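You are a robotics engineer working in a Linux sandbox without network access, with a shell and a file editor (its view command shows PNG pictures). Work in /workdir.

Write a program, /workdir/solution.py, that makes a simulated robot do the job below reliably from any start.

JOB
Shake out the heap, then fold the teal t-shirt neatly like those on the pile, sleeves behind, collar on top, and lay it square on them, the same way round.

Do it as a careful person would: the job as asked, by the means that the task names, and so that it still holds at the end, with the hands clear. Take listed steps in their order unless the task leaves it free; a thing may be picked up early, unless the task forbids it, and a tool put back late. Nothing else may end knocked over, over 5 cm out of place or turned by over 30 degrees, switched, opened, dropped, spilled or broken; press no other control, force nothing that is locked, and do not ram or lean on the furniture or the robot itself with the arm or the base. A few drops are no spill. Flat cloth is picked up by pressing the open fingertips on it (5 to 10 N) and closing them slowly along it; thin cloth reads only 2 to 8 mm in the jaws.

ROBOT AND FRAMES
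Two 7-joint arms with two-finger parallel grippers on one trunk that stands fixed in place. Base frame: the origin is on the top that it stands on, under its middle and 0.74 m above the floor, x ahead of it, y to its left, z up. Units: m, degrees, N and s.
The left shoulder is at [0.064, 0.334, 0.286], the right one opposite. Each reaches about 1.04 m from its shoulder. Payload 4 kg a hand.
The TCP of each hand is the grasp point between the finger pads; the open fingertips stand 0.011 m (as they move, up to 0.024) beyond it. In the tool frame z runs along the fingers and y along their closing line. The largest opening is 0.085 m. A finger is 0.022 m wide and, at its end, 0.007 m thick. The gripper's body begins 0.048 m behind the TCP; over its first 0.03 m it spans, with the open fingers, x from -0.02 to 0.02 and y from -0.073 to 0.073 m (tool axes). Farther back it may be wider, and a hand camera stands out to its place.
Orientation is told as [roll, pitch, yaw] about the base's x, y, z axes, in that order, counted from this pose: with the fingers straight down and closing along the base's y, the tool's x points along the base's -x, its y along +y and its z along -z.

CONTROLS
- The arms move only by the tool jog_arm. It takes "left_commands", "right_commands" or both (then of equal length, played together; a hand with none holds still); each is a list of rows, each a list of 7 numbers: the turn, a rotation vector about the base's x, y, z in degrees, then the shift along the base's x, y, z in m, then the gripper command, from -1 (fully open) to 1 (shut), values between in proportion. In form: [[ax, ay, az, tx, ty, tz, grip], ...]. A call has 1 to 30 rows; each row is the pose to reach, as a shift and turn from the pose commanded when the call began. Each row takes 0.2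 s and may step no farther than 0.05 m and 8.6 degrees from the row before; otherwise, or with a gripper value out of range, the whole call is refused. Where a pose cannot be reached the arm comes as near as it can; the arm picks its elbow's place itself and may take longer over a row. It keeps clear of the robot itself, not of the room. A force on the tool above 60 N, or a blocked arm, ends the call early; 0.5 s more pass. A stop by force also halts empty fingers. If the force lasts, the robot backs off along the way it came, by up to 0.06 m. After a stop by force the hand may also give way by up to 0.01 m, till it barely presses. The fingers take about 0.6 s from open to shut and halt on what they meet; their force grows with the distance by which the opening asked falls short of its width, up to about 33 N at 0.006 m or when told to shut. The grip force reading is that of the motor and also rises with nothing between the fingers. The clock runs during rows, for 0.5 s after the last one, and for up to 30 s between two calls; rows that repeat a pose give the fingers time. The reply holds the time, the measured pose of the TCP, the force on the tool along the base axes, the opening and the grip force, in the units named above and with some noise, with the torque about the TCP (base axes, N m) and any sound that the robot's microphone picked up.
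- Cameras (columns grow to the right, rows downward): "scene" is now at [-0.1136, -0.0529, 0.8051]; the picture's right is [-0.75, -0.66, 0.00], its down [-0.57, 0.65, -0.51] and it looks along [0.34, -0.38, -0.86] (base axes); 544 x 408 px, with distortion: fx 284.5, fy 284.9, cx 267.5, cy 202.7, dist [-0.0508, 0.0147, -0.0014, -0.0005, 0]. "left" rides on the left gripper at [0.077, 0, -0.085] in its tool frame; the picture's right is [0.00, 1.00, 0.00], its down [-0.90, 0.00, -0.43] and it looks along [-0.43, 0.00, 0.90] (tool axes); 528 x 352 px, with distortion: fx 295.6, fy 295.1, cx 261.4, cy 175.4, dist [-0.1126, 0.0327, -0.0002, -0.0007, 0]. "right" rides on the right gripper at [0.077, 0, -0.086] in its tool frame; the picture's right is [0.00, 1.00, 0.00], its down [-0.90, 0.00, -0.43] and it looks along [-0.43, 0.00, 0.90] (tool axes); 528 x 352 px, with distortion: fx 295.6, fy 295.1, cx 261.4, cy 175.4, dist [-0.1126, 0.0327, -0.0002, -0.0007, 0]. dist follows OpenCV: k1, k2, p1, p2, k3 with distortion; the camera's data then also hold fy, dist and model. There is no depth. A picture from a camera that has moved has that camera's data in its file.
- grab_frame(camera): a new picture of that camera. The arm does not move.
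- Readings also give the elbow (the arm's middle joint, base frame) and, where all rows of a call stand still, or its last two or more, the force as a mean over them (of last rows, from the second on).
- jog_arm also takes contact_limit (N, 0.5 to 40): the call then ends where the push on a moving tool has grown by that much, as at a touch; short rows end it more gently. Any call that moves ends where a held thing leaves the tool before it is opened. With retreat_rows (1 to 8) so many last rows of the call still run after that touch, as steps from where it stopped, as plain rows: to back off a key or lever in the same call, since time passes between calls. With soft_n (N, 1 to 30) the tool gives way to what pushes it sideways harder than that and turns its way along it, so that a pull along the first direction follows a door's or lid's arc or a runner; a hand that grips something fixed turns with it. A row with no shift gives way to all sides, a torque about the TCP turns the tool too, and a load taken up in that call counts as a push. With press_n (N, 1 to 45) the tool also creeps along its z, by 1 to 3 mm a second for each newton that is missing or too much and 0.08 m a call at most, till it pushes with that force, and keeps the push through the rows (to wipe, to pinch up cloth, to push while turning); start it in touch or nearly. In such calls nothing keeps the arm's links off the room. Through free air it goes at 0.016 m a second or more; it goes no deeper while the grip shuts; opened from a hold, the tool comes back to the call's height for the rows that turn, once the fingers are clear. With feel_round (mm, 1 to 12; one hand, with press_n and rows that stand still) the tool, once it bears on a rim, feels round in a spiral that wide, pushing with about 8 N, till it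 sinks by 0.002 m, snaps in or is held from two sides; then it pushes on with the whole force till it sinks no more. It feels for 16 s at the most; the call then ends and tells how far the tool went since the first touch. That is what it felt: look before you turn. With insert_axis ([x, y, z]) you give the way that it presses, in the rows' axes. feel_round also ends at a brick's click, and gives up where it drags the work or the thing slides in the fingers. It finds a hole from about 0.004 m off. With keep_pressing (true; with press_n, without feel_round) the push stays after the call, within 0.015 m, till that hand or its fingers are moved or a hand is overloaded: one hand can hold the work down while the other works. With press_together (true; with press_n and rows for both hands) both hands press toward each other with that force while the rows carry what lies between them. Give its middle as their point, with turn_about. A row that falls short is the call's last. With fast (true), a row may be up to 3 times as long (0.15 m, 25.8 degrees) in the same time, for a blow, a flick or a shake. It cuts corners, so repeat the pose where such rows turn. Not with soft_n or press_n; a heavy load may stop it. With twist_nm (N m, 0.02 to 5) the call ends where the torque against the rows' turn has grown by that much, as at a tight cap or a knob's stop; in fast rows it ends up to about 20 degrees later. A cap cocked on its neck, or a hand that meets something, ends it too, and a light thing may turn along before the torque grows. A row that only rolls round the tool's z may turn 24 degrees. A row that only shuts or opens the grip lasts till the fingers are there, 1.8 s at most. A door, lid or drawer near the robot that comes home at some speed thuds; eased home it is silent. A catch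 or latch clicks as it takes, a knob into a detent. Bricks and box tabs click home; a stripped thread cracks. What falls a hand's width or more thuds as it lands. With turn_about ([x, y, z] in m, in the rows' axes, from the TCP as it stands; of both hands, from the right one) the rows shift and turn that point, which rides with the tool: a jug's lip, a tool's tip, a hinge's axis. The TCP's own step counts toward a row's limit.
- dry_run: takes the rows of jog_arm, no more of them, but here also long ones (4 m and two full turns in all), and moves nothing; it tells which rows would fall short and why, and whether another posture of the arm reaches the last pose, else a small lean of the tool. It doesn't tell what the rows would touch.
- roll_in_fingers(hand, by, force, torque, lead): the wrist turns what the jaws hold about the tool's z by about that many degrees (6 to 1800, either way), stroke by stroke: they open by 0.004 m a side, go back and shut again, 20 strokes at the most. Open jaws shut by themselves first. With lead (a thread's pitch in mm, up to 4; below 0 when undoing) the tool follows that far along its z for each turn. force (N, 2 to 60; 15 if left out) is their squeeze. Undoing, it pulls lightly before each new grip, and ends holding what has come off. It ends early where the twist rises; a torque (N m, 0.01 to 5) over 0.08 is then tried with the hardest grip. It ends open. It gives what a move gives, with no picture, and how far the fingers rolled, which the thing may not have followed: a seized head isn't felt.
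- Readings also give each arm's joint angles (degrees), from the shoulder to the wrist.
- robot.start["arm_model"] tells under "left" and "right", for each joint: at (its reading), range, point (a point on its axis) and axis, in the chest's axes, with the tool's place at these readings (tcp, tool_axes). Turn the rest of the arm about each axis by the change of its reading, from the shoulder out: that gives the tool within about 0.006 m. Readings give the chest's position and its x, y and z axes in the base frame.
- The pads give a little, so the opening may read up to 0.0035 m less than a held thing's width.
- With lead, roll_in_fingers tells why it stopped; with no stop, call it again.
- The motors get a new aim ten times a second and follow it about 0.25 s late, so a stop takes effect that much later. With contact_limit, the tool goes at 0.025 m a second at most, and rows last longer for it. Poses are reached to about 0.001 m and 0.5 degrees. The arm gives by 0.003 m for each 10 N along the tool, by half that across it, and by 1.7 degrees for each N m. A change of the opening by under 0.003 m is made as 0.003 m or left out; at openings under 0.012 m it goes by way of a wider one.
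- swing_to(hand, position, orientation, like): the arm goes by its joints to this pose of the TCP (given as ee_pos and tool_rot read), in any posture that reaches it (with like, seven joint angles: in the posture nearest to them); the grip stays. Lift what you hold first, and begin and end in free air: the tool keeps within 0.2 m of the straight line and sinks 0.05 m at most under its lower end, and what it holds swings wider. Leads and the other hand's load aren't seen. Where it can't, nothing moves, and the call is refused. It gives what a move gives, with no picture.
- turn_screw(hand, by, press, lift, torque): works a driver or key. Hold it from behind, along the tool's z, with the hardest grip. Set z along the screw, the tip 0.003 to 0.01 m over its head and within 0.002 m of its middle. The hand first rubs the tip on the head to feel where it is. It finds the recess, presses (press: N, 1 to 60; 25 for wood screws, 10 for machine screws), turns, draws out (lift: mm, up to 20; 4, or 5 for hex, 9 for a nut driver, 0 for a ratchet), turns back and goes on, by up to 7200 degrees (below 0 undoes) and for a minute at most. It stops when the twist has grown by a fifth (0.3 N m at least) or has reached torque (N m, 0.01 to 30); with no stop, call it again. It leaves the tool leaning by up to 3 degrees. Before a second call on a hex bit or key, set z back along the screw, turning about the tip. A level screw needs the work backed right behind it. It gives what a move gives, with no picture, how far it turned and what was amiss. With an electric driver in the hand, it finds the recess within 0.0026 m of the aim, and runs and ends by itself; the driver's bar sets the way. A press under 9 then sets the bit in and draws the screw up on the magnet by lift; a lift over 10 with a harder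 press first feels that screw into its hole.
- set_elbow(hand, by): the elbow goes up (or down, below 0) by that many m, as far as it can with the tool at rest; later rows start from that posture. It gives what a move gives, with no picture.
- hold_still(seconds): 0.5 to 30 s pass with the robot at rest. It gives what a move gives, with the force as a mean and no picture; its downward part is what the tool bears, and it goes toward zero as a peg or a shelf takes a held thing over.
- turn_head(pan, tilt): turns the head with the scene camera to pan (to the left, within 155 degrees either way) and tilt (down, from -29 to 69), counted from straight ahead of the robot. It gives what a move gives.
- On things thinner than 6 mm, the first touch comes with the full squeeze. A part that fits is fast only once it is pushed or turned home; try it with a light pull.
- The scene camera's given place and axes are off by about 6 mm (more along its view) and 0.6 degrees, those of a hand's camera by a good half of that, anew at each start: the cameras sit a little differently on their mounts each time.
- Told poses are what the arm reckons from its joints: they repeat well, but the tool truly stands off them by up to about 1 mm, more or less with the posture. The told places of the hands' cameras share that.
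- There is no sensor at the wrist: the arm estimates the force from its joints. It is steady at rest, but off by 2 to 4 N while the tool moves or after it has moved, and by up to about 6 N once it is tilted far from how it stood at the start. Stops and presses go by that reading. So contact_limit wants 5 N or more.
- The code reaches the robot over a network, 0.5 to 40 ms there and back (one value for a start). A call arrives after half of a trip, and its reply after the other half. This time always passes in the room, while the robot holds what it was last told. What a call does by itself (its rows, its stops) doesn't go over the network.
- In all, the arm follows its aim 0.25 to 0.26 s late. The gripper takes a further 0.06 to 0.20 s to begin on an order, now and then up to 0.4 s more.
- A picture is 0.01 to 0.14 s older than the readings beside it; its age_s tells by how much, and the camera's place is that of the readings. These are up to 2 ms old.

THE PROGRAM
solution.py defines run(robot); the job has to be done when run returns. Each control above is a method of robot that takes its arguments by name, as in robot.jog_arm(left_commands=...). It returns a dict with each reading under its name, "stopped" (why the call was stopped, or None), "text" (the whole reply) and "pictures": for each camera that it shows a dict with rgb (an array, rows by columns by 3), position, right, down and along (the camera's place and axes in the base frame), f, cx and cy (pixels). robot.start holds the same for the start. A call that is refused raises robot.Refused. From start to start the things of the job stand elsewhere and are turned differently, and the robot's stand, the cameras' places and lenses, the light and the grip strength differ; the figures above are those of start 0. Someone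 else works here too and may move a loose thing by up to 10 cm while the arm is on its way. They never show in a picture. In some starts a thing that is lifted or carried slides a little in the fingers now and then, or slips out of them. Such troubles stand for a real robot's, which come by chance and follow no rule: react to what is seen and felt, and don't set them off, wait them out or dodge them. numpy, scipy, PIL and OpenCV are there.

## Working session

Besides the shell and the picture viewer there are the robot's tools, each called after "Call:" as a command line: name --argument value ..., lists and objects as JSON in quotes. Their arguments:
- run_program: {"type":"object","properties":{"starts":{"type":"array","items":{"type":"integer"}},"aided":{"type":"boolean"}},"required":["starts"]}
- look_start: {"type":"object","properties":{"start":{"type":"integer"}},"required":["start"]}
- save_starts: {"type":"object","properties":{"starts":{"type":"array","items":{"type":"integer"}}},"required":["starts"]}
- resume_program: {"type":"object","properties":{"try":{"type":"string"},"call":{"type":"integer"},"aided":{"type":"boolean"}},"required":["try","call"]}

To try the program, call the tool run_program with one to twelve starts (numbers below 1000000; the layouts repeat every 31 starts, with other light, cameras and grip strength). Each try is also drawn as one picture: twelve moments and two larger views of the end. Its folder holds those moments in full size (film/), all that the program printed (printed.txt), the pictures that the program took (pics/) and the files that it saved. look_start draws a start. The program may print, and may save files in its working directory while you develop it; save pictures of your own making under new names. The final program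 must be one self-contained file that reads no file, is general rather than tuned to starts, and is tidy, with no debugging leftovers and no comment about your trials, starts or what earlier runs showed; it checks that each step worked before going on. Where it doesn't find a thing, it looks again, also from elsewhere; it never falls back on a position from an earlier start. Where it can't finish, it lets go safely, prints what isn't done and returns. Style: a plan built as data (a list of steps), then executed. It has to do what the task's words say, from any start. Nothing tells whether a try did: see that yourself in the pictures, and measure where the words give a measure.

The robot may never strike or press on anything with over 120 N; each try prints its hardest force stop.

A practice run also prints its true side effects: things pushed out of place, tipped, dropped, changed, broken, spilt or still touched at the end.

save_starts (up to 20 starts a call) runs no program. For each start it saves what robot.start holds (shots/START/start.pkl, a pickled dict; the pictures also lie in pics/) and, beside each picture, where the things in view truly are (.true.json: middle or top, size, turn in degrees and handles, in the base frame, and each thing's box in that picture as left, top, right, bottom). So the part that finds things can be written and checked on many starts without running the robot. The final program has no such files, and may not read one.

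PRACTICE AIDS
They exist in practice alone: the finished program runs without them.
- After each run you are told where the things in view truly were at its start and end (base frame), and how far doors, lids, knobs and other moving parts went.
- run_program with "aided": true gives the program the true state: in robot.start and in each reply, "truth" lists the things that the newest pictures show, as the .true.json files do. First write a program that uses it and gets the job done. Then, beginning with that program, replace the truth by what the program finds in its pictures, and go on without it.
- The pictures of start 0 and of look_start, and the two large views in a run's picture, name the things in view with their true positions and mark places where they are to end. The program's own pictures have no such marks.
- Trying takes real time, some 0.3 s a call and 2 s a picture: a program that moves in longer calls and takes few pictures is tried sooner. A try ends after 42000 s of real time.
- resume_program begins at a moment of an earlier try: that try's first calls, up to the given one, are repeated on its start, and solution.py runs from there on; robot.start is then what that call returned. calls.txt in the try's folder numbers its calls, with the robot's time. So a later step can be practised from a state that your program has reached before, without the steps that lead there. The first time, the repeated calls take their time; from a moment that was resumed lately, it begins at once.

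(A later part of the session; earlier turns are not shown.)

```bash
cd /workdir/src; cat d_vision.py e_routes.py
```

```text
# ---------------------------------------------------------------- seeing

CLOTH_HEIGHT = 0.008        # of a lying edge, as seen from above


def behind_fingers(x, y):
    """Which rays of a hand camera may end on its open fingers."""
    return ((y > 0.10 + 0.6 * np.maximum(np.abs(x) - 0.49, 0))
            & (np.abs(x) > 0.28 + 0.45 * np.maximum(y - 0.28, 0)))


class Picture:
    """A camera's picture, and which of its pixels aren't covered by the robot."""

    def __init__(self, data, balls, radii, on_hand):
        self.data, self.position = data, np.array(data['position'])
        self.axes = np.array([data['right'], data['down'], data['along']]).T
        self.rgb = np.ascontiguousarray(data['rgb']).astype(np.float32)
        height, width = self.rgb.shape[:2]
        self.clear = np.zeros((height, width), np.float32)
        self.clear[2:-2, 2:-2] = 1
        depths = (balls - self.position) @ self.axes[:, 2]
        for pixel, depth, radius in zip(self.pixels(balls), depths, radii):
            if depth > 0.15 and pixel[0] > -9999:
                size = data['f'] * radius / depth
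                cv2.circle(self.clear, (int(pixel[0]), int(pixel[1])), int(1.15 * size), 0, -1)
        if on_hand:
            rows, columns = np.indices((height, width))
            self.clear[behind_fingers((columns - data['cx']) / data['f'],
                                      (rows - data['cy']) / data['f'])] = 0

    def pixels(self, points):
        data, local = self.data, (points - self.position) @ self.axes
        x, y = np.moveaxis(local[..., :2] / np.maximum(local[..., 2:], 1e-3), -1, 0)
        k1, k2, p1, p2, k3 = data.get('dist', np.zeros(5))
        r = x * x + y * y
        grown = 1 + r * (k1 + r * (k2 + r * k3))
        u = data['f'] * (x * grown + 2 * p1 * x * y + p2 * (r + 2 * x * x)) + data['cx']
        v = data.get('fy', data['f']) * (y * grown + p1 * (r + 2 * y * y) + 2 * p2 * x * y) + data['cy']
        return np.where((r < 2.2)[..., None], np.stack([u, v], -1), -9999).astype(np.float32)


class TopView:
    """A picture redrawn from above on a level plane, in a frame's rows (s) and columns (t)."""

    def __init__(self, picture, frame, height=CLOTH_HEIGHT, half=0.42, cell=0.002):
        self.picture, self.frame, self.height, self.cell = picture, frame, height, cell
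        self.ticks = np.arange(-half, half, cell)
        self.xy = frame.at(self.ticks[:, None], self.ticks[None, :])
        pixels = picture.pixels(lifted(self.xy, height))
        self.rgb = cv2.remap(picture.rgb, pixels, None, cv2.INTER_LINEAR)
        self.clear = cv2.remap(picture.clear, pixels, None, cv2.INTER_NEAREST) > 0
        self.inside = cv2.remap(np.ones_like(picture.clear), pixels, None, cv2.INTER_LINEAR) > 0.99
        red, green, blue = np.moveaxis(np.log(cv2.GaussianBlur(self.rgb, (0, 0), 0.8) + 6), -1, 0)
        self.green_over_red, self.green_over_blue = green - red, green - blue

    def morph(self, mask, operation, radius):
        size = 2 * max(1, round(radius / self.cell)) + 1
        disc = cv2.getStructuringElement(cv2.MORPH_ELLIPSE, (size, size))
        return cv2.morphologyEx(mask.astype(np.uint8), operation, disc) > 0

    @cached_property
    def teal(self):
        """Cells of the shirts' colour, cut halfway between that and what lies around it."""
        cool = (self.green_over_red > 0.3) & (np.abs(self.green_over_blue) < 0.4) & self.inside
        core = self.morph(cool, cv2.MORPH_ERODE, 0.012)
        if not core.any():
            return core
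        depth, hue = np.median(self.green_over_red[core]), np.median(self.green_over_blue[core])
        near = np.abs(self.green_over_blue - hue) < 0.3
        teal = (self.green_over_red > max(0.4 * depth, 0.2)) & near & self.inside
        return self.morph(teal, cv2.MORPH_OPEN, 0.004)

    @cached_property
    def cloth(self):
        """Teal cells, the print's blue, purple, red and green ones, and all that they enclose."""
        over_red, over_blue = self.green_over_red, self.green_over_blue
        vivid = ((over_blue < -0.3) | (over_red < -0.45) & (over_blue < 0.2)
                 | (over_red > 0.6) & (over_blue > 0.25))
        vivid = self.morph(vivid & self.clear, cv2.MORPH_OPEN, 0.004)
        vivid &= self.morph(self.teal, cv2.MORPH_DILATE, 0.025)
        return ndimage.binary_fill_holes(self.morph(self.teal | vivid, cv2.MORPH_CLOSE, 0.004))

    @cached_property
    def printed(self):
        return self.morph(self.cloth & ~self.teal & self.clear, cv2.MORPH_OPEN, 0.008)

    @cached_property
    def lower_print(self):
        """The print's blue, purple and red dots, which nothing on the table looks like."""
        return self.morph(self.printed & (self.green_over_blue < 0.2), cv2.MORPH_OPEN, 0.006)

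    def pieces(self, mask, least=0.002):
        """The connected parts of a mask that have some area, largest first."""
        labels, _ = ndimage.label(mask)
        areas = np.bincount(labels.ravel())[1:] * self.cell ** 2
        return [labels == i + 1 for i in np.argsort(-areas) if areas[i] > least]

    def garments(self):
        """The cloth, parted into the things that it makes up even if they touch; largest first."""
        cores, count = ndimage.label(self.morph(self.cloth, cv2.MORPH_ERODE, 0.04))
        joined_up, _ = ndimage.label(self.cloth)
        nearest = cores[tuple(ndimage.distance_transform_edt(
            cores == 0, return_distances=False, return_indices=True))]
        parts = [(nearest == i) & np.isin(joined_up, joined_up[cores == i])
                 for i in range(1, count + 1)]
        return sorted(parts, key=lambda part: -part.sum())

    def area(self, mask):
        return mask.sum() * self.cell ** 2

    def places_at(self, height):
        """Where the rays through the cells meet another level."""
        eye = self.picture.position
        return eye[:2] + (self.xy - eye[:2]) * (eye[2] - height) / (eye[2] - self.height)

    def covered_by(self, box, margin):
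        """The cells that a box stands on or hides."""
        return np.any([box.outside(self.places_at(z)) < margin
                       for z in (self.height, box.top / 2, box.top)], 0)

    def printed_anew(self, earlier):
        """The print, but for what an earlier view shows of it in the same place and colour."""
        places = self.places_at(earlier.height)
        same = earlier.sample(earlier.printed, places)
        for now, then in ((self.green_over_red, earlier.green_over_red),
                          (self.green_over_blue, earlier.green_over_blue)):
            same &= np.abs(now - earlier.sample(then, places)) < 0.4
        same = self.morph(self.morph(same, cv2.MORPH_OPEN, 0.006), cv2.MORPH_DILATE, 0.01)
        return self.morph(self.printed & ~same, cv2.MORPH_OPEN, 0.006)

    def outline(self, mask):
        """The edge of a mask's largest part, anticlockwise, about a cell from point to point."""
        contours, _ = cv2.findContours(mask.astype(np.uint8), cv2.RETR_EXTERNAL, cv2.CHAIN_APPROX_NONE)
        columns, rows = max(contours, key=cv2.contourArea)[:, 0].T
        points = ndimage.gaussian_filter1d(self.xy[rows, columns], 1.2, axis=0, mode='wrap')
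        x, y = points.T
        return points if (x * np.roll(y, -1) - y * np.roll(x, -1)).sum() > 0 else points[::-1]

    def sample(self, mask, xy):
        index = np.round((np.stack(self.frame.of(xy)) - self.ticks[0]) / self.cell).astype(int)
        return mask[tuple(np.clip(index, 0, len(self.ticks) - 1))]


@dataclass
class Corner:
    point: np.ndarray
    inward: np.ndarray
    angle: float


def corners(outline, reach=11):
    """The outward corners of an outline."""
    before, after = (unit(np.roll(outline, shift, 0) - outline) for shift in (reach, -reach))
    angle = (bearing(before) - bearing(after)) % 360
    sharp = (angle == ndimage.minimum_filter1d(angle, 2 * reach, mode='wrap')) & (angle < 150)
    return [Corner(outline[i], unit(before[i] + after[i]), angle[i]) for i in np.flatnonzero(sharp)]


def fit_box(outline, angle, swing=10):
    """The rectangle round an outline, turned from the given angle till the sides run along it."""
    def crookedness(way):
        s, t = Frame(np.zeros(2), way).of(outline)
        total = 0.0
        for along, across in ((s, t), (t, s)):
            middle = np.abs(across - (across.max() + across.min()) / 2) < 0.38 * np.ptp(across)
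            high = along > (along.max() + along.min()) / 2
            total += sum(((side - side.mean()) ** 2).sum()
                         for side in (along[middle & ~high], along[middle & high]) if len(side))
        return total
    frame = Frame(np.zeros(2), min(angle + np.arange(-swing, swing + 0.1, 0.5), key=crookedness))
    low, high = np.percentile(frame.of(outline), (0.5, 99.5), axis=1)
    return Box(frame.at(*(low + high) / 2), frame.angle, *(high - low))


def table_edges(picture, angle):
    """The rectangle at this angle whose edges best part the wooden top from the floor."""
    view = TopView(picture, Frame(np.zeros(2), angle), 0.0, half=1.1, cell=0.005)
    red_less, blue_less = view.green_over_red, view.green_over_blue
    yellow = blue_less + 1.5 * red_less
    teal = view.morph((red_less > 0.45) & view.inside, cv2.MORPH_OPEN, 0.01)
    ring = (view.morph(teal, cv2.MORPH_DILATE, 0.05) & ~view.morph(teal, cv2.MORPH_DILATE, 0.015)
            & view.inside)
    wood = np.percentile(blue_less[ring], 80)
    wooden = (blue_less > wood - 0.22) & (red_less < 0.12) & view.inside
    beyond = view.inside & (red_less < 0.15)
    steps = {}
    for axis, sign in itertools.product((0, 1), (-1, 1)):
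        def moved(image, cells):
            return np.roll(image, sign * cells, axis)
        step = (moved(yellow, 2) + moved(yellow, 3) - moved(yellow, -2) - moved(yellow, -3)) / 2
        step = np.clip(step, -0.12, 0.12) * (
            moved(wooden, 2) & moved(wooden, 3) & moved(beyond, -2) & moved(beyond, -3)
            & (moved(blue_less, -2) > wood / 3))
        steps[axis, sign] = step.T if axis else step
    cells, middle = np.argwhere(teal), len(view.ticks) // 2
    cells = cells[np.abs(cells - np.median(cells, 0)).max(1) < 72]
    inner_low = np.minimum(np.percentile(cells, 3, axis=0), middle - 12).astype(int)
    inner_high = np.maximum(np.percentile(cells, 97, axis=0) - 4, middle + 12).astype(int)
    low, high, support = np.maximum(inner_low - 32, 0), inner_high + 16, np.zeros((2, 2))
    for axis in (0, 1) * 3:
        down, up = (steps[axis, sign][:, low[1 - axis]:high[1 - axis]].sum(1) for sign in (-1, 1))
        low[axis] = 5 + np.argmax(down[5:inner_low[axis]])
        high[axis] = inner_high[axis] + np.argmax(up[inner_high[axis]:-5])
        support[:, axis] = down[low[axis]], up[high[axis]]
    ends = view.ticks[np.array([low, high])]
    unseen = support.argmin()           # the far end of the table is out of sight
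    ends.flat[unseen] = -0.27 if unseen < 2 else 0.27
    return (support.sum() - support.min(),
            Box(view.frame.at(*ends.mean(0)), angle, *(ends[1] - ends[0])))


def find_table(picture):
    def best(angles):
        return max((table_edges(picture, angle) for angle in angles), key=lambda pair: pair[0])[1]
    return best(best(np.arange(-44, 46, 2.0)).angle + np.arange(-1.5, 1.6, 0.5))


def farthest(values, places, place):
    """The most of an outline's positive values at a place across it; NaN where it has a gap."""
    near = (np.abs(places - place) < 0.004) & (values > 0.03)
    return values[near].max() if near.any() else np.nan


# ---------------------------------------------------------------- routes
# A flat shirt's frame has its origin at the neck, with s running to the hem.
# That of a folded one has it in the middle, with s running to the collar.

SHIRT_LENGTH = 0.43
SLEEVE_AT = 0.11                            # s of the sleeves' tips
HEM_HOLD, SLEEVE_HOLD = 0.305, 0.43         # between the hands, with the cloth taut
EASIEST = np.array([0.42, 0.0])             # the middle of what both hands reach
PINCH_GAP = 0.045
TIP_HEIGHT = 0.03                           # of the TCP, with the fingertips just clear


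class Tune:
    side_lean, side_rise, side_open, side_z, side_sweep = 35, 0.05, 0.022, 0.015, 0.03
    side_gap, side_inset, side_pull, tip_inset = 0.042, 0.005, 0.005, 0.022
    hem_inset, lay_lean, hem_crease, sleeve_crease = 0.005, 30, -0.001, -0.007
    half_lean, half_rise, half_gap, half_inset, half_t, half_beyond = 0, 0.09, 0.045, 0.014, 0.067, 0.022
    half_sweep, half_z, half_wider, pile_fold = 0.035, 0.022, 0.003, 0.02
    carry_inset, carry_gap, carry_lean, carry_z, carry_sweep, carry_open, carry_t = 0.028, 0.07, 20, 0.047, 0.03, 0.03, 0.066
    carry_free, carry_ahead = 'free', 0.005
    tuck_to, tuck_lean, tuck_back = 0.03, 30, 0.005
    pile_stations, pile_crease, least_out = (0.165,), -0.012, 0.175
    push_cost, push_lean, push_z = 12, 25, 0.021
    trim = 0.02


def ground(pile, xy, margin=0.0):
    return pile.top if np.min(pile.outside(xy)) < margin else 0.0


def fingertips(xy, yaw, gap):
    return Frame(xy, yaw).at(0.0, np.array([-1, 1]) * (gap / 2 + 0.004))


def on_one_level(pile, xy, inward, gap):
    """A pinch, moved along its closing line till it doesn't straddle the pile's edge."""
    for shift in sorted(np.arange(-0.01, 0.045, 0.005), key=abs):
        beside = pile.outside(fingertips(xy + shift * inward, bearing(inward) + 90, gap))
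        if (beside > 0.016).all() or (beside < 0).all():
            return xy + shift * inward
    return xy


def pinch_keys(pile, xy, yaw, gap=PINCH_GAP, slack=0.0, thickness=0.0, slide=(0.0, 0.0)):
    low = ground(pile, fingertips(xy, yaw, gap), 0.012) + thickness + TIP_HEIGHT
    return [Key(lifted(xy + slide, z), yaw, gap, freedom='pinch', slack=slack, slide=np.array(slide))
            for z in (max(HOVER, low + 0.12), low)]


def release_keys(last, gap, away=(0.0, 0.0)):
    """Open the fingers, sweep the cloth's edge flat with them and rise."""
    opened = replace(last, gap=gap)
    return [opened] + [replace(opened, point=last.point + lifted(away, z))
                       for z in (0.0, HOVER - TIP_HEIGHT)]


def hold_keys(holds, step=0.045, turn=0):
    """Keys for both hands from rows of middle x, y, z, the way faced and the hands' distance."""
    keys = {hand: [] for hand in HANDS}
    for *middle, facing, distance in holds:
        for hand, side in zip(HANDS, (0.5, -0.5)):
            point = middle + lifted(side * distance * heading(facing + 90), 0.0)
            keys[hand].append(Key(point, facing + 90 + turn, step=step))
    return keys


def blend(start, goal):
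    """Holds that lead from one to another in short strides, turning the short way."""
    change = np.array(goal, float) - start
    change[3] = wrap(change[3])
    count = int(max(norm(change[:3]) / 0.16, abs(change[3]) / 40)) + 1
    return [start + change * (i + 1) / count for i in range(count)]


def joined(*parts):
    return {hand: [key for part in parts for key in part[hand]] for hand in parts[0]}
< truncated lines 302-355 >
...ld_keys(holds, 0.04, self.turn())
        ahead = heading(self.frame.angle)
        for track in keys.values():
            for key in track:
                key.point[2] = max(key.point[2], ground(pile, key.point[:2], 0.03) + 0.037)
            if not self.on_pile:
                track[-2].lean, track[-1].lean = 0.5 * Tune.lay_lean * ahead, Tune.lay_lean * ahead
                track += release_keys(track[-1], 0.03, 0.025 * ahead)
        return self.with_tucks(keys, pile) if self.on_pile else keys

    def with_tucks(self, keys, pile):
        """Add keys that fold the held corners over onto the pile, one hand after the other."""
        for hand in HANDS:
            track, waiting = keys[hand], keys[other_hand(hand)]
            held = track[-1]
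            side = np.sign(self.frame.of(held.point[:2])[1])
            outward = side * heading(self.frame.angle + 90)
            goal = self.frame.at(self.run - Tune.tuck_back, side * Tune.tuck_to)
            fold = arch_keys(pile, held, goal, Tune.side_z, 0.04, Tune.tuck_lean, Tune.side_sweep)
            track += fold + [replace(fold[-1], point=held.point + 0.14 * UP, lean=15 * outward)]
            waiting += [replace(waiting[-1], lean=-15 * outward)] * (len(fold) + 1)
        return keys

    def route(self, grips, pile, slack):
        """The whole way from the pinch to letting go, and how many of its keys are the lift."""
        lift = self.lift_keys(grips, pile, slack)
        keys = joined(lift, self.lay_keys(pile, lift['left'][-1].yaw - 90 - self.turn()))
        return solve(keys, pile), len(lift['left'])


def side_tracks(flat, side, edges, pile):
    """Fold a side onto the back by one or two points of its edge: rows of s, t and the crease's t."""
    tracks, gap, inward = [], Tune.side_gap, heading(flat.angle - 90 * side)
    for (s, out, crease), pull in zip(edges, (-1, 1)):
        start = on_one_level(pile, flat.at(s, side * (out - Tune.side_inset)), inward, gap)
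        goal = flat.at(s + pull * Tune.side_pull, side * (2 * crease + gap) - flat.of(start)[1])
        keys = pinch_keys(pile, start, flat.angle, gap)
        tracks.append(keys + arch_keys(pile, keys[-1], goal, Tune.side_z, Tune.side_rise,
                                       Tune.side_lean, Tune.side_sweep))
    return tracks


def half_tracks(flat, shoulders, pile, hem=None):
    """Fold the collar half onto the hem half by the shoulders, given as (s, t).

    With no hem given, that half lies on the pile and is drawn back till the fold meets its edge.
    """
    tracks, gap = [], Tune.half_gap
    for s, t in shoulders:
        grip, wider = s + Tune.half_inset, np.sign(t) * Tune.half_wider
        keys = pinch_keys(pile, flat.at(grip, t), flat.angle + 90, gap)
        if hem is None:
            free = pile.length + 0.006 - grip - gap / 2
            yaw = keys[0].yaw + wrap(pile.angle - flat.angle)
            back = pile.at(0.085 - pile.length / 2 - free, t)
            keys += [Key(lifted(flat.at(grip + 0.02, t), pile.top + 0.12), yaw, step=0.03),
                     Key(lifted(back, pile.top + 0.185), yaw, step=0.02)]
            goal, rise = pile.at(free + Tune.pile_fold - pile.length / 2, t + wider), 0.03
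        else:
            goal, rise = flat.at(hem + Tune.half_beyond - grip, t + wider), Tune.half_rise
        tracks.append(keys + arch_keys(pile, keys[-1], goal, Tune.half_z, rise, Tune.half_lean,
                                       Tune.half_sweep))
    return tracks


def carry_tracks(folded, pile):
    """Lift the folded shirt by its open end, through all layers, and lay it on the pile fold first."""
    gap, fold, apart = Tune.carry_gap, -folded.length / 2, 2 * Tune.carry_t + 0.004
    grip = folded.length / 2 - 0.012 - Tune.carry_inset
    hang = grip - gap / 2 - fold
    top = hang + pile.top + 0.07
    holds = [np.array([*folded.at(fold + share * hang), z + ground(pile, folded.origin), folded.angle, apart])
             for share, z in ((0.85, 0.55 * hang), (0.35, hang + 0.01))]
    holds.append(np.array([*folded.at(fold + 0.25 * hang), top, folded.angle, apart]))
    holds += blend(holds[-1], [*pile.at(fold + 0.008), top, pile.angle, apart])
    for share, up in ((0.04, 1.0), (0.35, 0.86), (0.72, 0.55), (0.95, 0.2), (1.0, 0.0)):
        z = pile.top + Tune.carry_z + up * (hang - 0.03)
        holds.append([*pile.at(fold + share * (hang + Tune.carry_ahead)), z, holds[-1][3], apart])
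    tracks, ahead = [], heading(pile.angle)
    for track, side in zip(hold_keys(holds, 0.03).values(), (1, -1)):
        keys = pinch_keys(pile, folded.at(grip, side * Tune.carry_t), folded.angle + 90, gap, thickness=0.012)
        for key, share in zip(track[-3:], (0.4, 0.8, 1)):
            key.lean = share * Tune.carry_lean * ahead
        track[-1].freedom = Tune.carry_free
        tracks.append(keys + track + release_keys(track[-1], Tune.carry_open, Tune.carry_sweep * ahead))
    return tracks


def push_track(pile, goal):
    """Slide the pile along its length to a goal, with the open fingertips behind its lowest shirt."""
    way = np.sign(pile.of(goal.origin)[0])
    start, end = (box.at(-way * (box.length / 2 + room)) for box, room in ((pile, 0.035), (goal, 0.012)))
    behind = -way * heading(pile.angle)
    points = ([lifted(start + 0.02 * behind, HOVER)] + list(lifted(np.linspace(start, end, 4), Tune.push_z))
              + [lifted(end + 0.02 * behind, Tune.push_z), lifted(end + 0.05 * behind, HOVER)])
    return [Key(point, pile.angle, FULL_GAP, Tune.push_lean * behind, 'fixed', step=0.025) for point in points]


# ---------------------------------------------------------------- where to do it

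def mirrored(points):
    return np.array([(s, side * t) for s, t in points for side in (1, -1)])


NECK_AT = 0.035                             # from where the hands start to lay the shirt
FLAT_EDGE = np.array([(0, 0.055), (0.04, 0.13), (0.11, 0.215), (0.17, 0.2), (0.22, 0.16),
                      (0.29, 0.16), (0.36, 0.16), (0.42, 0.16)]) + [NECK_AT, 0]
FLAT_GRIPS = mirrored([(0.03, 0.07), (0.11, 0.215), (0.4, 0.15), (0.43, 0.07)]) + [NECK_AT, 0]
FOLDED_AT = 0.35                            # s of the middle of the folded shirt
FOLDED_EDGE = mirrored([(-0.115, 0.095), (0, 0.095), (0.115, 0.095), (0.115, 0)]) + [NECK_AT + FOLDED_AT, 0]
SHAKEN_RUN, SHAKEN_END = 0.29, 0.34         # the hands' way, and their distance at its end
SHAKEN_EDGE = np.array([(0.0, 0.15), (0.04, 0.16), (0.12, 0.16), (0.2, 0.16), (SHAKEN_RUN, 0.17)])
SHAKEN_HEM = mirrored([(0.042, 0.152)])


class Places:
    """Frames all over the table, in rows that follow the pile, with what speaks against each."""

    def __init__(self, table, pile, edge, grips, forward, turn):
        ticks = np.arange(-45, 46) * 0.02
        origins = pile.at(ticks[:, None], ticks[None, :]).reshape(-1, 2)
        origins = origins[(table.outside(origins) < 0.02) & (origins[:, 0] > 0) & (norm(origins) < 0.8)]
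        angles = wrap(pile.angle + np.arange(0, 360, 10))
        self.origins = np.repeat(origins, len(angles), 0)
        self.angles = np.tile(angles, len(origins))
        middle = Frame(self.origins, self.angles).at(edge[:, 0].mean())
        askew = np.abs(wrap(self.angles + (0 if forward else 180) - 0.5 * bearing(middle)))
        keep = (askew < turn) & (table.outside(middle) < -0.1) & (middle[:, 0] > 0.1)
        self.origins, self.angles = self.origins[keep], self.angles[keep]
        self.cloth, held = self.points(mirrored(np.vstack([edge, edge[1::2] / [1, 3]]))), self.points(grips)
        reach = np.stack([norm(held - SHOULDER[hand][:2]) for hand in HANDS])
        s, t = Frame(self.origins[:, None], self.angles[:, None]).of(POSTS[:, :2])
        beside = np.max([np.abs(t) - np.interp(s, *edge.T), edge[0, 0] - s, s - edge[-1, 0]], 0)
        self.cost = ((askew[keep] / 70) ** 2 + (norm(middle[keep] - EASIEST) / 0.3) ** 2
                     + ramp(table.outside(self.cloth), -0.04, 0.04).sum(-1)
                     + 2 * ramp(beside - POSTS[:, 2], 0.05, -0.01).sum(-1)
                     + (ramp(reach, 0.3, 0.13) + ramp(reach, 0.55, 0.75)).min(0).sum(-1)
                     + 0.3 * ramp(reach, 0.6, 0.95).max(0).sum(-1)
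                     + ramp(norm(held[..., None, :] - POSTS[:, :2]) - POSTS[:, 2], 0.13, 0.05).sum((-1, -2)))

    def points(self, local):
        return Frame(self.origins[:, None], self.angles[:, None]).at(*local.T)

    def best(self, count, apart):
        """Some of the cheapest frames that aren't much alike, with their costs."""
        cost, found = self.cost.copy(), []
        while len(found) < count and np.isfinite(cost).any():
            i = cost.argmin()
            found.append((Frame(self.origins[i], self.angles[i]), cost[i]))
            cost[(norm(self.origins - self.origins[i]) < apart)
                 & (np.abs(wrap(self.angles - self.angles[i])) < 15)] = np.inf
        return found


def cheapest(candidates, cost_of):
    """The candidate with the least sum of its given and its worked out cost."""
    best, least = None, np.inf
    for candidate, cost in candidates:
        if cost + 2.5 < least:
            cost += cost_of(candidate, least - cost)
            if cost < least:
                best, least = candidate, cost
    return best, least


def plan_pile_place(pile):
    """Where both hands reach the pile: as it stands, or else drawn nearer along its length."""
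    def effort(place, _):
        landing = [track[-8:] for track in carry_tracks(place, place)]
        pushes = [] if place is pile else [push_track(pile, place), push_track(place, pile)]
        return solve_either(landing, place).cost + sum(solve_either([push]).cost for push in pushes)
    nearer = [(replace(pile, origin=pile.at(-way)), Tune.push_cost + 25 * way) for way in np.arange(0.1, 0.36, 0.05)]
    return cheapest([(pile, 0.0)] + nearer, effort)[0]


def frames_over_pile(pile):
    """Frames that put the hem half on the pile, with costs for being short of square on it."""
    frames = []
    for short, aside, turn in itertools.product((0.045, 0.025, 0.005), (0.0, 0.012, -0.012), (0, -4, 4, -8, 8)):
        hem = Frame(pile.at(pile.length / 2 - short, 0.0), pile.angle + turn)
        frame = Frame(hem.at(-SHIRT_LENGTH, aside), hem.angle)
        posts = norm(frame.at(*FLAT_GRIPS.T)[:, None] - POSTS[:, :2]) - POSTS[:, 2]
        frames.append((frame, 8 + ((0.045 - short) / 0.025) ** 2 + (aside / 0.008) ** 2 + (turn / 2) ** 2
                       + 2 * ramp(posts, 0.07, 0.01).sum()))
    return sorted(frames, key=lambda pair: pair[1])[:14]


def plan_flat_lay(table, pile, place, forward):
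    """Where to fold: clear of the pile if there is room, else with the hem half square on it."""
    def lay_at(frame):
        over = bool(pile.outside(frame.at(0.33)) < 0)
        return Lay(frame, forward, SHIRT_LENGTH, SHIRT_LENGTH, HEM_HOLD - 0.015 * over, np.inf, over)

    def effort(frame, enough):
        lay, flat = lay_at(frame), Frame(frame.at(NECK_AT), frame.angle)
        cost = solve(lay.lay_keys(pile), pile).cost
        shoulders = [(0.02, Tune.half_t), (0.02, -Tune.half_t)]
        edges = [(0.15, 0.19, 0.08)] if lay.on_pile else [(SLEEVE_AT, 0.21, 0.08), (0.39, 0.155, 0.09)]
        later = [(half_tracks(flat, shoulders, pile, None if lay.on_pile else SHIRT_LENGTH), pile)]
        later += [(side_tracks(flat, side, edges, pile), pile) for side in (1, -1)]
        if not lay.on_pile:
            folded = replace(pile, origin=flat.at(FOLDED_AT), angle=flat.angle)
            later.append((carry_tracks(folded, place), place))
        for tracks, obstacle in later:
            if cost < enough:
                cost += 0.5 * min(solve_either(tracks, obstacle).cost, 10 * TOO_HARD)
        return cost

    places = Places(table, pile, FLAT_EDGE, FLAT_GRIPS, forward, 85)
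    places.cost += (ramp(pile.outside(places.cloth).min(-1), 0.05, 0.02)
                    + ramp(place.outside(places.points(FOLDED_EDGE)).min(-1), 0.07, 0.04))
    frame, cost = cheapest(places.best(8, 0.03), effort)
    if forward and cost > 2 * TOO_HARD:
        frame, cost = min((frame, cost), cheapest(frames_over_pile(pile), effort), key=lambda pair: pair[1])
    return frame and replace(lay_at(frame), cost=cost)


def spreads(hem, face_up, flat_lays, pile, deeper=0.0):
    """The best way to take a hem by its corners and lay the shirt face down: cost, lay, route, count.

    The corners are the left and the right one as seen from outside the shirt.
    """
    across = unit(hem[0] - hem[1])
    options, homes = [], np.array([SHOULDER[hand][:2] for hand in HANDS])
    for order in sorted(([0, 1], [1, 0]), key=lambda order: (norm(hem[order] - homes) ** 2).sum()):
        lay = flat_lays[face_up == (order[0] == 0)]
        if lay and lay.cost < min([option[0] for option in options] + [8 * TOO_HARD]):
            back, aside = (0.018, 0.005 + deeper) if lay.on_pile else (Tune.hem_inset + deeper, 0.022)
            grips = hem + back * heading(bearing(across) - 90) + np.outer([-aside, aside], across)
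            if lay.on_pile and face_up:     # the hem then doubles back under the fingers
                lay = replace(lay, drop=lay.drop - 0.025, run=lay.run - 0.035, cost=lay.cost + 2 * TOO_HARD)
            route, count = lay.route(grips[order], pile, 20)
            options.append((route.cost + lay.cost, lay, route, count))
    return min(options, key=lambda option: option[0], default=(np.inf, None, None, 0))


def plan_shaken_lay(table, pile, flat_lays):
    """Where to lay the shaken shirt so that its hem can be taken, whichever side is up."""
    candidates = []
    for forward in (True, False):
        places = Places(table, pile, SHAKEN_EDGE, SHAKEN_HEM, forward, 110)
        hem = places.points(mirrored([(0.04, 0.16), (0.04, 0.08), (0.04, 0.0)])[:-1])
        ends = places.points(mirrored([(SHAKEN_RUN, SHAKEN_END / 2)])[::1 if forward else -1])
        reach = norm(ends - np.array([SHOULDER[hand][:2] for hand in HANDS]))
        places.cost += (ramp(pile.outside(hem), 0.09, 0.045).sum(-1)
                        + ramp(table.outside(hem), -0.06, 0.0).sum(-1)
                        + 0.4 * (pile.outside(places.cloth) < 0.04).sum(-1)
                        + 2 * (ramp(reach, 0.3, 0.13) + ramp(reach, 0.6, 0.8)).sum(-1))
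        candidates += [(Lay(frame, forward, 0.31, SHAKEN_RUN, SLEEVE_HOLD, SHAKEN_END), cost)
                       for frame, cost in places.best(14, 0.1)]
    least = min(lay.cost for lay in flat_lays.values() if lay)
    faces = [False] if flat_lays[True].on_pile else [False, True]

    def effort(lay, enough):
        cost = solve(lay.lay_keys(pile), pile).cost
        for face_up in faces:
            if cost < enough:
                cost += (spreads(lay.frame.at(*SHAKEN_HEM.T), face_up, flat_lays, pile)[0] - least) / len(faces)
        return cost

    lay, cost = cheapest(sorted(candidates, key=lambda pair: pair[1]), effort)
    return lay and replace(lay, cost=cost)
```

```bash
cd /workdir/src; cat f_steps.py g_plan.py
```

```text
# ---------------------------------------------------------------- the steps

STRETCH_FORCE = 5.0
SHAKE = [(0.1, -0.03), (-0.01, 0.005)] * 2 + [(0.0, 0.0)] * 3       # out and up, row by row
MOVED = 0.03
PRINT_AREA = 0.002                          # of the print on a folded shirt, at the least
FRONT_AREA = 0.0008                         # this much of its lower dots shows that the front is up


def ring(middle, radius):
    return middle + radius * heading(np.arange(0, 360, 30))


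def bounds(points, margin):
    """Points round a cloud of points, a margin out from it."""
    ways = heading(np.arange(0, 360, 30))
    return points[(points @ ways.T).argmax(0)] + margin * ways


class Job:
    """What is known of the scene, and the steps that the plan is made of."""

    def __init__(self, robot):
        self.rig = Rig(robot)
        self.table = self.pile = self.pile_view = None
        self.around = None          # points round the shirt, as last seen or laid
        self.shaken_lay = None      # where to lay it once it is shaken out
        self.flat_lays = {}         # where to lay it for folding, going forward or not
        self.view = None            # the newest view from above
        self.laid = None            # the frame along which the shirt was last laid
        self.flat = None            # the shirt's own frame, once it lies flat
        self.outline = None         # its edge, but for what the pile confuses
        self.on_pile = False        # whether its hem half lies on the pile
        self.deeper = 0.0           # how much farther in to pinch, after a miss

    # ---- looking

    def look(self, points, angle=0.0, height=CLOTH_HEIGHT, shun=None):
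        hand = self.rig.stand_over(points, shun)
        middle = (points.min(0) + points.max(0)) / 2
        self.view = TopView(self.rig.picture(hand), Frame(middle, angle), height)
        return self.view, hand

    def survey(self):
        """Find the table and all teal cloth with the head's camera; gives points round the cloth."""
        rig = self.rig
        pan, tilt = rig.state['head pan, tilt']
        for turn in (None, 0, 50, -50, 100, -100):
            if turn is not None:
                rig.travel({hand: rig.rests(hand)[-1] for hand in HANDS})
                rig.call('turn_head', pan=float(np.clip(pan + turn, -150, 150)), tilt=tilt)
            picture = rig.picture('scene')
            view = TopView(picture, Frame(np.zeros(2), 0.0), 0.02, half=1.0, cell=0.005)
            cloth = np.any([np.zeros_like(view.clear)] + view.pieces(view.teal), 0)
            if view.area(cloth) > 0.025 and norm(np.ptp(view.xy[cloth], axis=0)) > 0.3:
                self.table = self.table or find_table(picture)
                return bounds(view.xy[cloth], 0.04)
        raise Trouble("I can't see the heap and the pile")

    def pile_in(self, view, near):
        """The filled outline and the print of the printed, oblong thing nearest to a place."""
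        found = [(norm(view.xy[whole].mean(0) - near), whole, whole & view.printed)
                 for whole in view.garments()
                 if view.area(whole & view.printed) > PRINT_AREA and view.area(whole) < 0.075]
        if not found:
            raise Trouble("I can't make out the pile", 'find')
        return min(found, key=lambda thing: thing[0])[1:]

    def measure_pile(self, near):
        """Find the pile's edges from above, and its height from how its print shifts."""
        rig = self.rig
        view, hand = self.look(ring(near, 0.19), height=0.04)
        whole, printed = self.pile_in(view, near)
        if self.pile is None:
            goals = {each: rig.pose(each) for each in HANDS}
            across = lifted(heading(goals[hand][3] + 90), 0.0)
            shifted = [goals[hand] + np.r_[way * across, 0, 0, 0] for way in (0.11, -0.11)]
            goals[hand] = min(shifted, key=lambda pose: Arm(hand, pose).strain() + Arm(hand, pose).crowding(
                Arm(other_hand(hand), goals[other_hand(hand)]).balls))
            rig.travel(goals)
            top = level_of(view.picture, rig.picture(hand), view.xy[view.morph(printed, cv2.MORPH_DILATE, 0.008)])
        else:
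            top = self.pile.top
        view = TopView(view.picture, view.frame, 0.7 * top)
        whole, printed = self.pile_in(view, near)
        to_collar = view.xy[whole].mean(0) - view.xy[printed].mean(0)
        self.pile = rig.pile = replace(fit_box(view.outline(whole), bearing(to_collar), 20), top=top)
        self.pile_view = TopView(view.picture, self.pile, top, half=0.16)

    def shirt_in(self, view):
        """The loose shirt's cells, print included, and those of its print."""
        pile = view.covered_by(self.pile, 0.012)
        parts = [part for part in view.pieces(view.cloth) if view.area(part & ~pile) > 0.004]
        if not parts:
            raise Trouble("I can't see the shirt", 'find')
        return parts[0], parts[0] & view.printed_anew(self.pile_view) & view.lower_print

    def look_at_shirt(self, angle=0.0, height=CLOTH_HEIGHT):
        """A view of the whole shirt, taken anew from elsewhere if some of it is hidden."""
        shun = None
        for _ in range(3):
            view, hand = self.look(self.around, angle, height, shun)
            shirt, printed = self.shirt_in(view)
            loose = shirt & ~view.covered_by(self.pile, 0.012)
            self.around = bounds(view.xy[loose], 0.03)
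            rim = view.morph(loose, cv2.MORPH_DILATE, 0.006) & ~view.morph(shirt, cv2.MORPH_DILATE, 0.002)
            if (~view.clear[rim]).mean() < 0.15:
                break
            shun = hand if shun is None else None
        outline = view.outline(shirt)
        self.outline = outline[~view.sample(view.covered_by(self.pile, 0.01), outline)]
        return view, shirt, printed

    def out(self, side, station):
        """How far the flat shirt's edge lies from its axis."""
        s, t = self.flat.of(self.outline)
        return farthest(side * t, s, station)

    def centre(self, stations):
        """Set the shirt's frame at its collar, midway between its sides."""
        for _ in range(2):
            self.flat = Frame(self.flat.at(self.flat.of(self.outline)[0].min()), self.flat.angle)
            middles = np.array([(self.out(1, s) - self.out(-1, s)) / 2 for s in stations])
            s, t = stations[np.isfinite(middles)], middles[np.isfinite(middles)]
            if self.on_pile:
                s, t = np.c_[np.array([s, t]), np.tile(self.flat.of(self.laid.origin), (2, 1)).T]
            if len(s) < 2:
                raise Trouble("I can't make out the shirt's sides", 'shake')
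            slope = np.mean((s - s.mean()) * t) / (s.var() + 0.001)
            self.flat = Frame(self.flat.at(0.0, t.mean() - slope * s.mean()),
                              self.flat.angle + np.degrees(np.arctan(slope)))

    def hem_corner(self, side):
        s, t = self.flat.of(self.outline)
        corner = np.argmax(np.where(side * t > 0.1, s + side * t, -1))
        return s[corner], side * t[corner]

    def shift_under(self, hand, xy):
        """By about how much the cloth round a point lies otherwise than in the last view."""
        then = self.view
        now = TopView(self.rig.picture(hand), Frame(xy, 0.0), then.height, half=0.1)
        seen = now.clear & then.sample(then.clear & ~then.covered_by(self.pile, 0.02), now.xy)
        differ = (now.teal != then.sample(then.teal, now.xy)) & seen & ~now.covered_by(self.pile, 0.02)
        return 2 * now.cell * ndimage.distance_transform_edt(differ)[norm(now.xy - xy) < 0.04].max()

    def free_corners(self, view, shirt):
        beside = ~view.covered_by(self.pile, 0.02)
        return [corner for corner in corners(view.outline(shirt)) if view.sample(beside, corner.point)]

    # ---- handling

    def hold(self):
        """The middle between the hands, the way that they face and their distance."""
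        left, right = (self.rig.pose(hand)[:3] for hand in HANDS)
        return np.array([*(left + right) / 2, bearing(left - right) - 90, norm(left - right)])

    def route_on(self, keys):
        """A route that goes on from where the hands are, with the cameras on the same sides."""
        for hand, track in keys.items():
            pose = self.rig.pose(hand)
            turn = 180 * round((pose[3] - track[0].yaw) / 180)
            here = Key(pose[:3], pose[3], lean=pose[4:], freedom='fixed')
            keys[hand] = [here] + [replace(key, yaw=key.yaw + turn) for key in track]
        return solve(keys, self.pile, turns=(0,))

    def stretch(self, lay):
        """Draw the hands apart till the cloth is taut; gives the hold."""
        for attempt in range(4):
            hold = self.hold()
            wider = hold_keys([[*hold[:4], lay.width + 0.1]], turn=lay.turn())
            self.rig.play(self.rig.rows(self.route_on(wider), 1), contact_limit=STRETCH_FORCE)
            if not all(self.rig.holds(hand) for hand in HANDS):
                raise Trouble('the shirt slipped out as it was drawn taut')
            if self.hold()[4] > 0.93 * lay.width or attempt and self.hold()[4] < hold[4] + 0.012:
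                break
        return self.hold()

    def shake(self, hold, slack):
        rows, frame = {}, Frame(np.zeros(2), hold[3])
        way = np.sign(frame.of(EASIEST - hold[:2])[0]) or 1.0
        for hand, inward in zip(HANDS, (-slack / 2, slack / 2)):
            moves = [lifted(frame.at(way * out, inward), up) for out, up in SHAKE]
            rows[hand] = np.r_[self.rig.pose(hand), 0] + np.pad(moves, ((0, 0), (0, 4)))
        self.rig.arrive(rows, fast=True)

    def grasp(self, route, firm=True):
        """Go over a route's pinches, see that the cloth is still there and take it."""
        self.rig.approach(route)
        for hand, keys in route.keys.items():
            if self.shift_under(hand, keys[1].point[:2]) > MOVED:
                raise Trouble('the shirt has been moved', 'find')
        self.rig.pinch(route, firm)

    def shake_and_lay(self, lay, route, lift_count):
        """Pick the shirt up by two points, draw it taut, shake it and lay it down."""
        rig = self.rig
        self.grasp(route)
        self.laid = lay.frame
        self.around = bounds(lay.frame.at(*mirrored(FLAT_EDGE * [lay.run / SHIRT_LENGTH, 1]).T), 0.04)
        rig.follow(route, 2, lift_count)
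        rig.raise_elbows()
        hold = self.stretch(lay)
        self.shake(hold, 0.012)
        lay = replace(lay, width=hold[4] - 0.008)
        rig.follow(self.route_on(lay.lay_keys(self.pile, hold[3])), 1)
        return hold[4]

    def run_tracks(self, tracks, firm=True):
        route = solve_either(tracks, self.pile)
        self.grasp(route, firm)
        self.rig.follow(route, 2)

    def let_go(self):
        """Put down what the hands hold, open them and raise them clear of the cloth."""
        rig = self.rig
        holding = [hand for hand in HANDS if rig.holds(hand)]
        keys = {}
        for hand in HANDS:
            pose = rig.pose(hand)
            here = Key(pose[:3], pose[3], max(rig.gap[hand], 0.035), pose[4:])
            keys[hand] = [replace(here, point=lifted(pose[:2], max(pose[2], HOVER)))] * 4
            if hand in holding:
                low = replace(here, point=lifted(pose[:2], min(pose[2], 0.1)), gap=0.0)
                keys[hand] = [low] + release_keys(low, 0.035)
        rig.play(rig.rows(self.route_on(keys), 1))
        if holding:
            self.around = ring(np.mean([rig.pose(hand)[:2] for hand in holding], 0), 0.3)

    # ---- steps

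    def get_ready(self):
        self.rig.travel({hand: self.rig.rests(hand)[2] for hand in HANDS})

    def find(self):
        cloth = self.survey()
        view, _ = self.look(cloth, height=0.03)
        whole, _ = self.pile_in(view, self.pile.origin if self.pile else view.frame.origin)
        self.measure_pile(view.xy[whole].mean(0))
        self.around = bounds(view.xy[self.shirt_in(view)[0] & ~view.covered_by(self.pile, 0.025)], 0.04)
        self.flat_lays = {forward: plan_flat_lay(self.table, self.pile, forward) for forward in (True, False)}
        self.shaken_lay = plan_shaken_lay(self.table, self.pile, self.flat_lays)

    def shake_out(self):
        view, shirt, _ = self.look_at_shirt()
        lay = self.shaken_lay
        pairs = sorted(itertools.combinations(self.free_corners(view, shirt), 2),
                       key=lambda pair: -norm(pair[0].point - pair[1].point))
        grips = np.array([corner.point + (Tune.tip_inset + self.deeper) * corner.inward for corner in pairs[0]])
        route, count = min((lay.route(order, self.pile, PINCH_GAP, 60) for order in (grips, grips[::-1])),
                           key=lambda option: option[0].cost)
        self.shake_and_lay(lay, route, count)

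    def spread(self):
        view, shirt, printed = self.look_at_shirt(self.laid.angle)
        s, t = self.laid.of(self.outline)
        low = s < s.min() + 0.12
        hem = np.array([self.outline[low][np.argmax(side * t[low] - 1.3 * s[low])] for side in (1, -1)])
        if not 0.25 < norm(hem[0] - hem[1]) < 0.35:
            raise Trouble("the hem doesn't lie out straight", 'shake')
        inward = heading(bearing(hem[0] - hem[1]) - 90)
        front = inward if view.area(printed) > FRONT_AREA else -inward
        _, lay, route, count = spreads(hem, front, self.flat_lays, self.pile, self.deeper)
        self.shake_and_lay(lay, route, count)
        self.flat, self.laid = lay.frame, Frame(lay.frame.at(lay.run), lay.frame.angle + 180)
        self.on_pile = lay.tucked

    def measure_flat(self):
        view, shirt, printed = self.look_at_shirt(self.flat.angle)
        self.centre(np.r_[0.012, 0.02, 0.028, np.arange(0.23, 0.39, 0.02)[:0 if self.on_pile else None]])
        widths = np.array([self.out(1, s) + self.out(-1, s) for s in (0.06, 0.12, 0.25, 0.3, 0.36)])
        if self.on_pile:
            length, least = self.flat.of(self.laid.origin)[0] + 0.02, [0.18, 0.27, 0, 0, 0]
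        else:
            length, least = np.mean([self.hem_corner(side)[0] for side in (1, -1)]), [0.22, 0.31, 0.27, 0.27, 0.26]
        if length < 0.38 or (widths < least).any():
            raise Trouble("the shirt doesn't lie flat", 'spread')
        if view.area(printed) > FRONT_AREA:
            raise Trouble('the shirt lies face up', 'spread')

    def fold_side(self, side):
        flat, half = self.flat, self.pile.width / 2
        stations, edges = [SLEEVE_AT] + ([] if self.on_pile else [self.hem_corner(side)[0] - 0.018]), []
        for station in stations:
            outs = np.arange(0.12, np.nan_to_num(self.out(side, station), nan=0.13), 0.001)
            edges.append((station, max(outs[self.table.outside(flat.at(station, side * outs)) < -0.018], default=0.12) - self.deeper))
        creases = half + np.array([Tune.sleeve_crease, Tune.hem_crease][:len(stations)])
        if side < 0:
            opposite = np.array([self.out(1, min(station, stations[-1] - 0.02 * (not self.on_pile))) for station in stations])
            shift = opposite - (half + np.array([-0.001, -0.004][:len(stations)]))
            creases -= np.where(np.abs(shift) < 0.035, shift, 0.012 * (1 - Tune.side_slide))
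        self.run_tracks(side_tracks(flat, side, edges, creases, self.pile), firm=False)
        self.look_at_shirt(self.flat.angle)

    def fold_half(self):
        self.centre(np.arange(0.05, 0.15 if self.on_pile else 0.39, 0.02))
        s, t = self.flat.of(self.outline)
        shoulders = []
        for side in (1, -1):
            out = min(Tune.half_t, np.nan_to_num(self.out(side, 0.05), nan=1) - 0.014)
            shoulders.append((s[np.abs(t - side * out) < 0.003].min() + self.deeper / 2, side * out))
        self.run_tracks(half_tracks(self.flat, shoulders, self.pile, self.on_pile))
        self.around = ring(self.pile.origin if self.on_pile else self.flat.at(0.34), 0.17)

    def lay_on_pile(self):
        if self.on_pile:
            return
        view, shirt, _ = self.look_at_shirt(self.flat.angle, 0.018)
        whole = min(view.garments(), key=lambda part: norm(view.xy[part].mean(0) - self.flat.at(0.34)))
        self.run_tracks(carry_tracks(fit_box(view.outline(whole), self.flat.angle), self.pile))

    def check(self):
        self.look(ring(self.pile.origin, 0.17), self.pile.angle, self.pile.top + 0.02)



# ---------------------------------------------------------------- the plan

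@dataclass
class Step:
    name: str
    aim: str
    action: object
    fallback: str       # the step to go back to, unless the trouble names another
    arguments: tuple = ()


PLAN = [
    Step('ready', 'bring the arms into their working posture', Job.get_ready, 'find'),
    Step('find', 'find the heap and the pile', Job.find, 'find'),
    Step('shake', 'shake out the heap', Job.shake_out, 'shake'),
    Step('spread', 'lay the shirt out face down', Job.spread, 'shake'),
    Step('measure', 'see that it lies flat', Job.measure_flat, 'spread'),
    Step('left side', 'fold one side and its sleeve onto the back', Job.fold_side, 'measure', (1,)),
    Step('right side', 'fold the other side onto the back', Job.fold_side, 'right side', (-1,)),
    Step('half', 'fold it in half, collar on top', Job.fold_half, 'half'),
    Step('stack', 'lay it square on the pile', Job.lay_on_pile, 'stack'),
    Step('check', 'see that it lies square on the pile', Job.check, 'check'),
]
MOST_SETBACKS = 2


def run(robot):
    job, names = Job(robot), [step.name for step in PLAN]
    index = setbacks = 0
    while index < len(PLAN):
        step = PLAN[index]
        try:
            step.action(job, *step.arguments)
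            index, job.deeper = index + 1, 0.0
        except Trouble as trouble:
            job.let_go()
            setbacks += 1
            if setbacks > MOST_SETBACKS:
                print(f'Giving up, as {trouble}. Not done:', '; '.join(s.aim for s in PLAN[index:]))
                return
            if isinstance(trouble, Missed):
                job.deeper += 0.012
            else:
                index = names.index(trouble.then or step.fallback)
```

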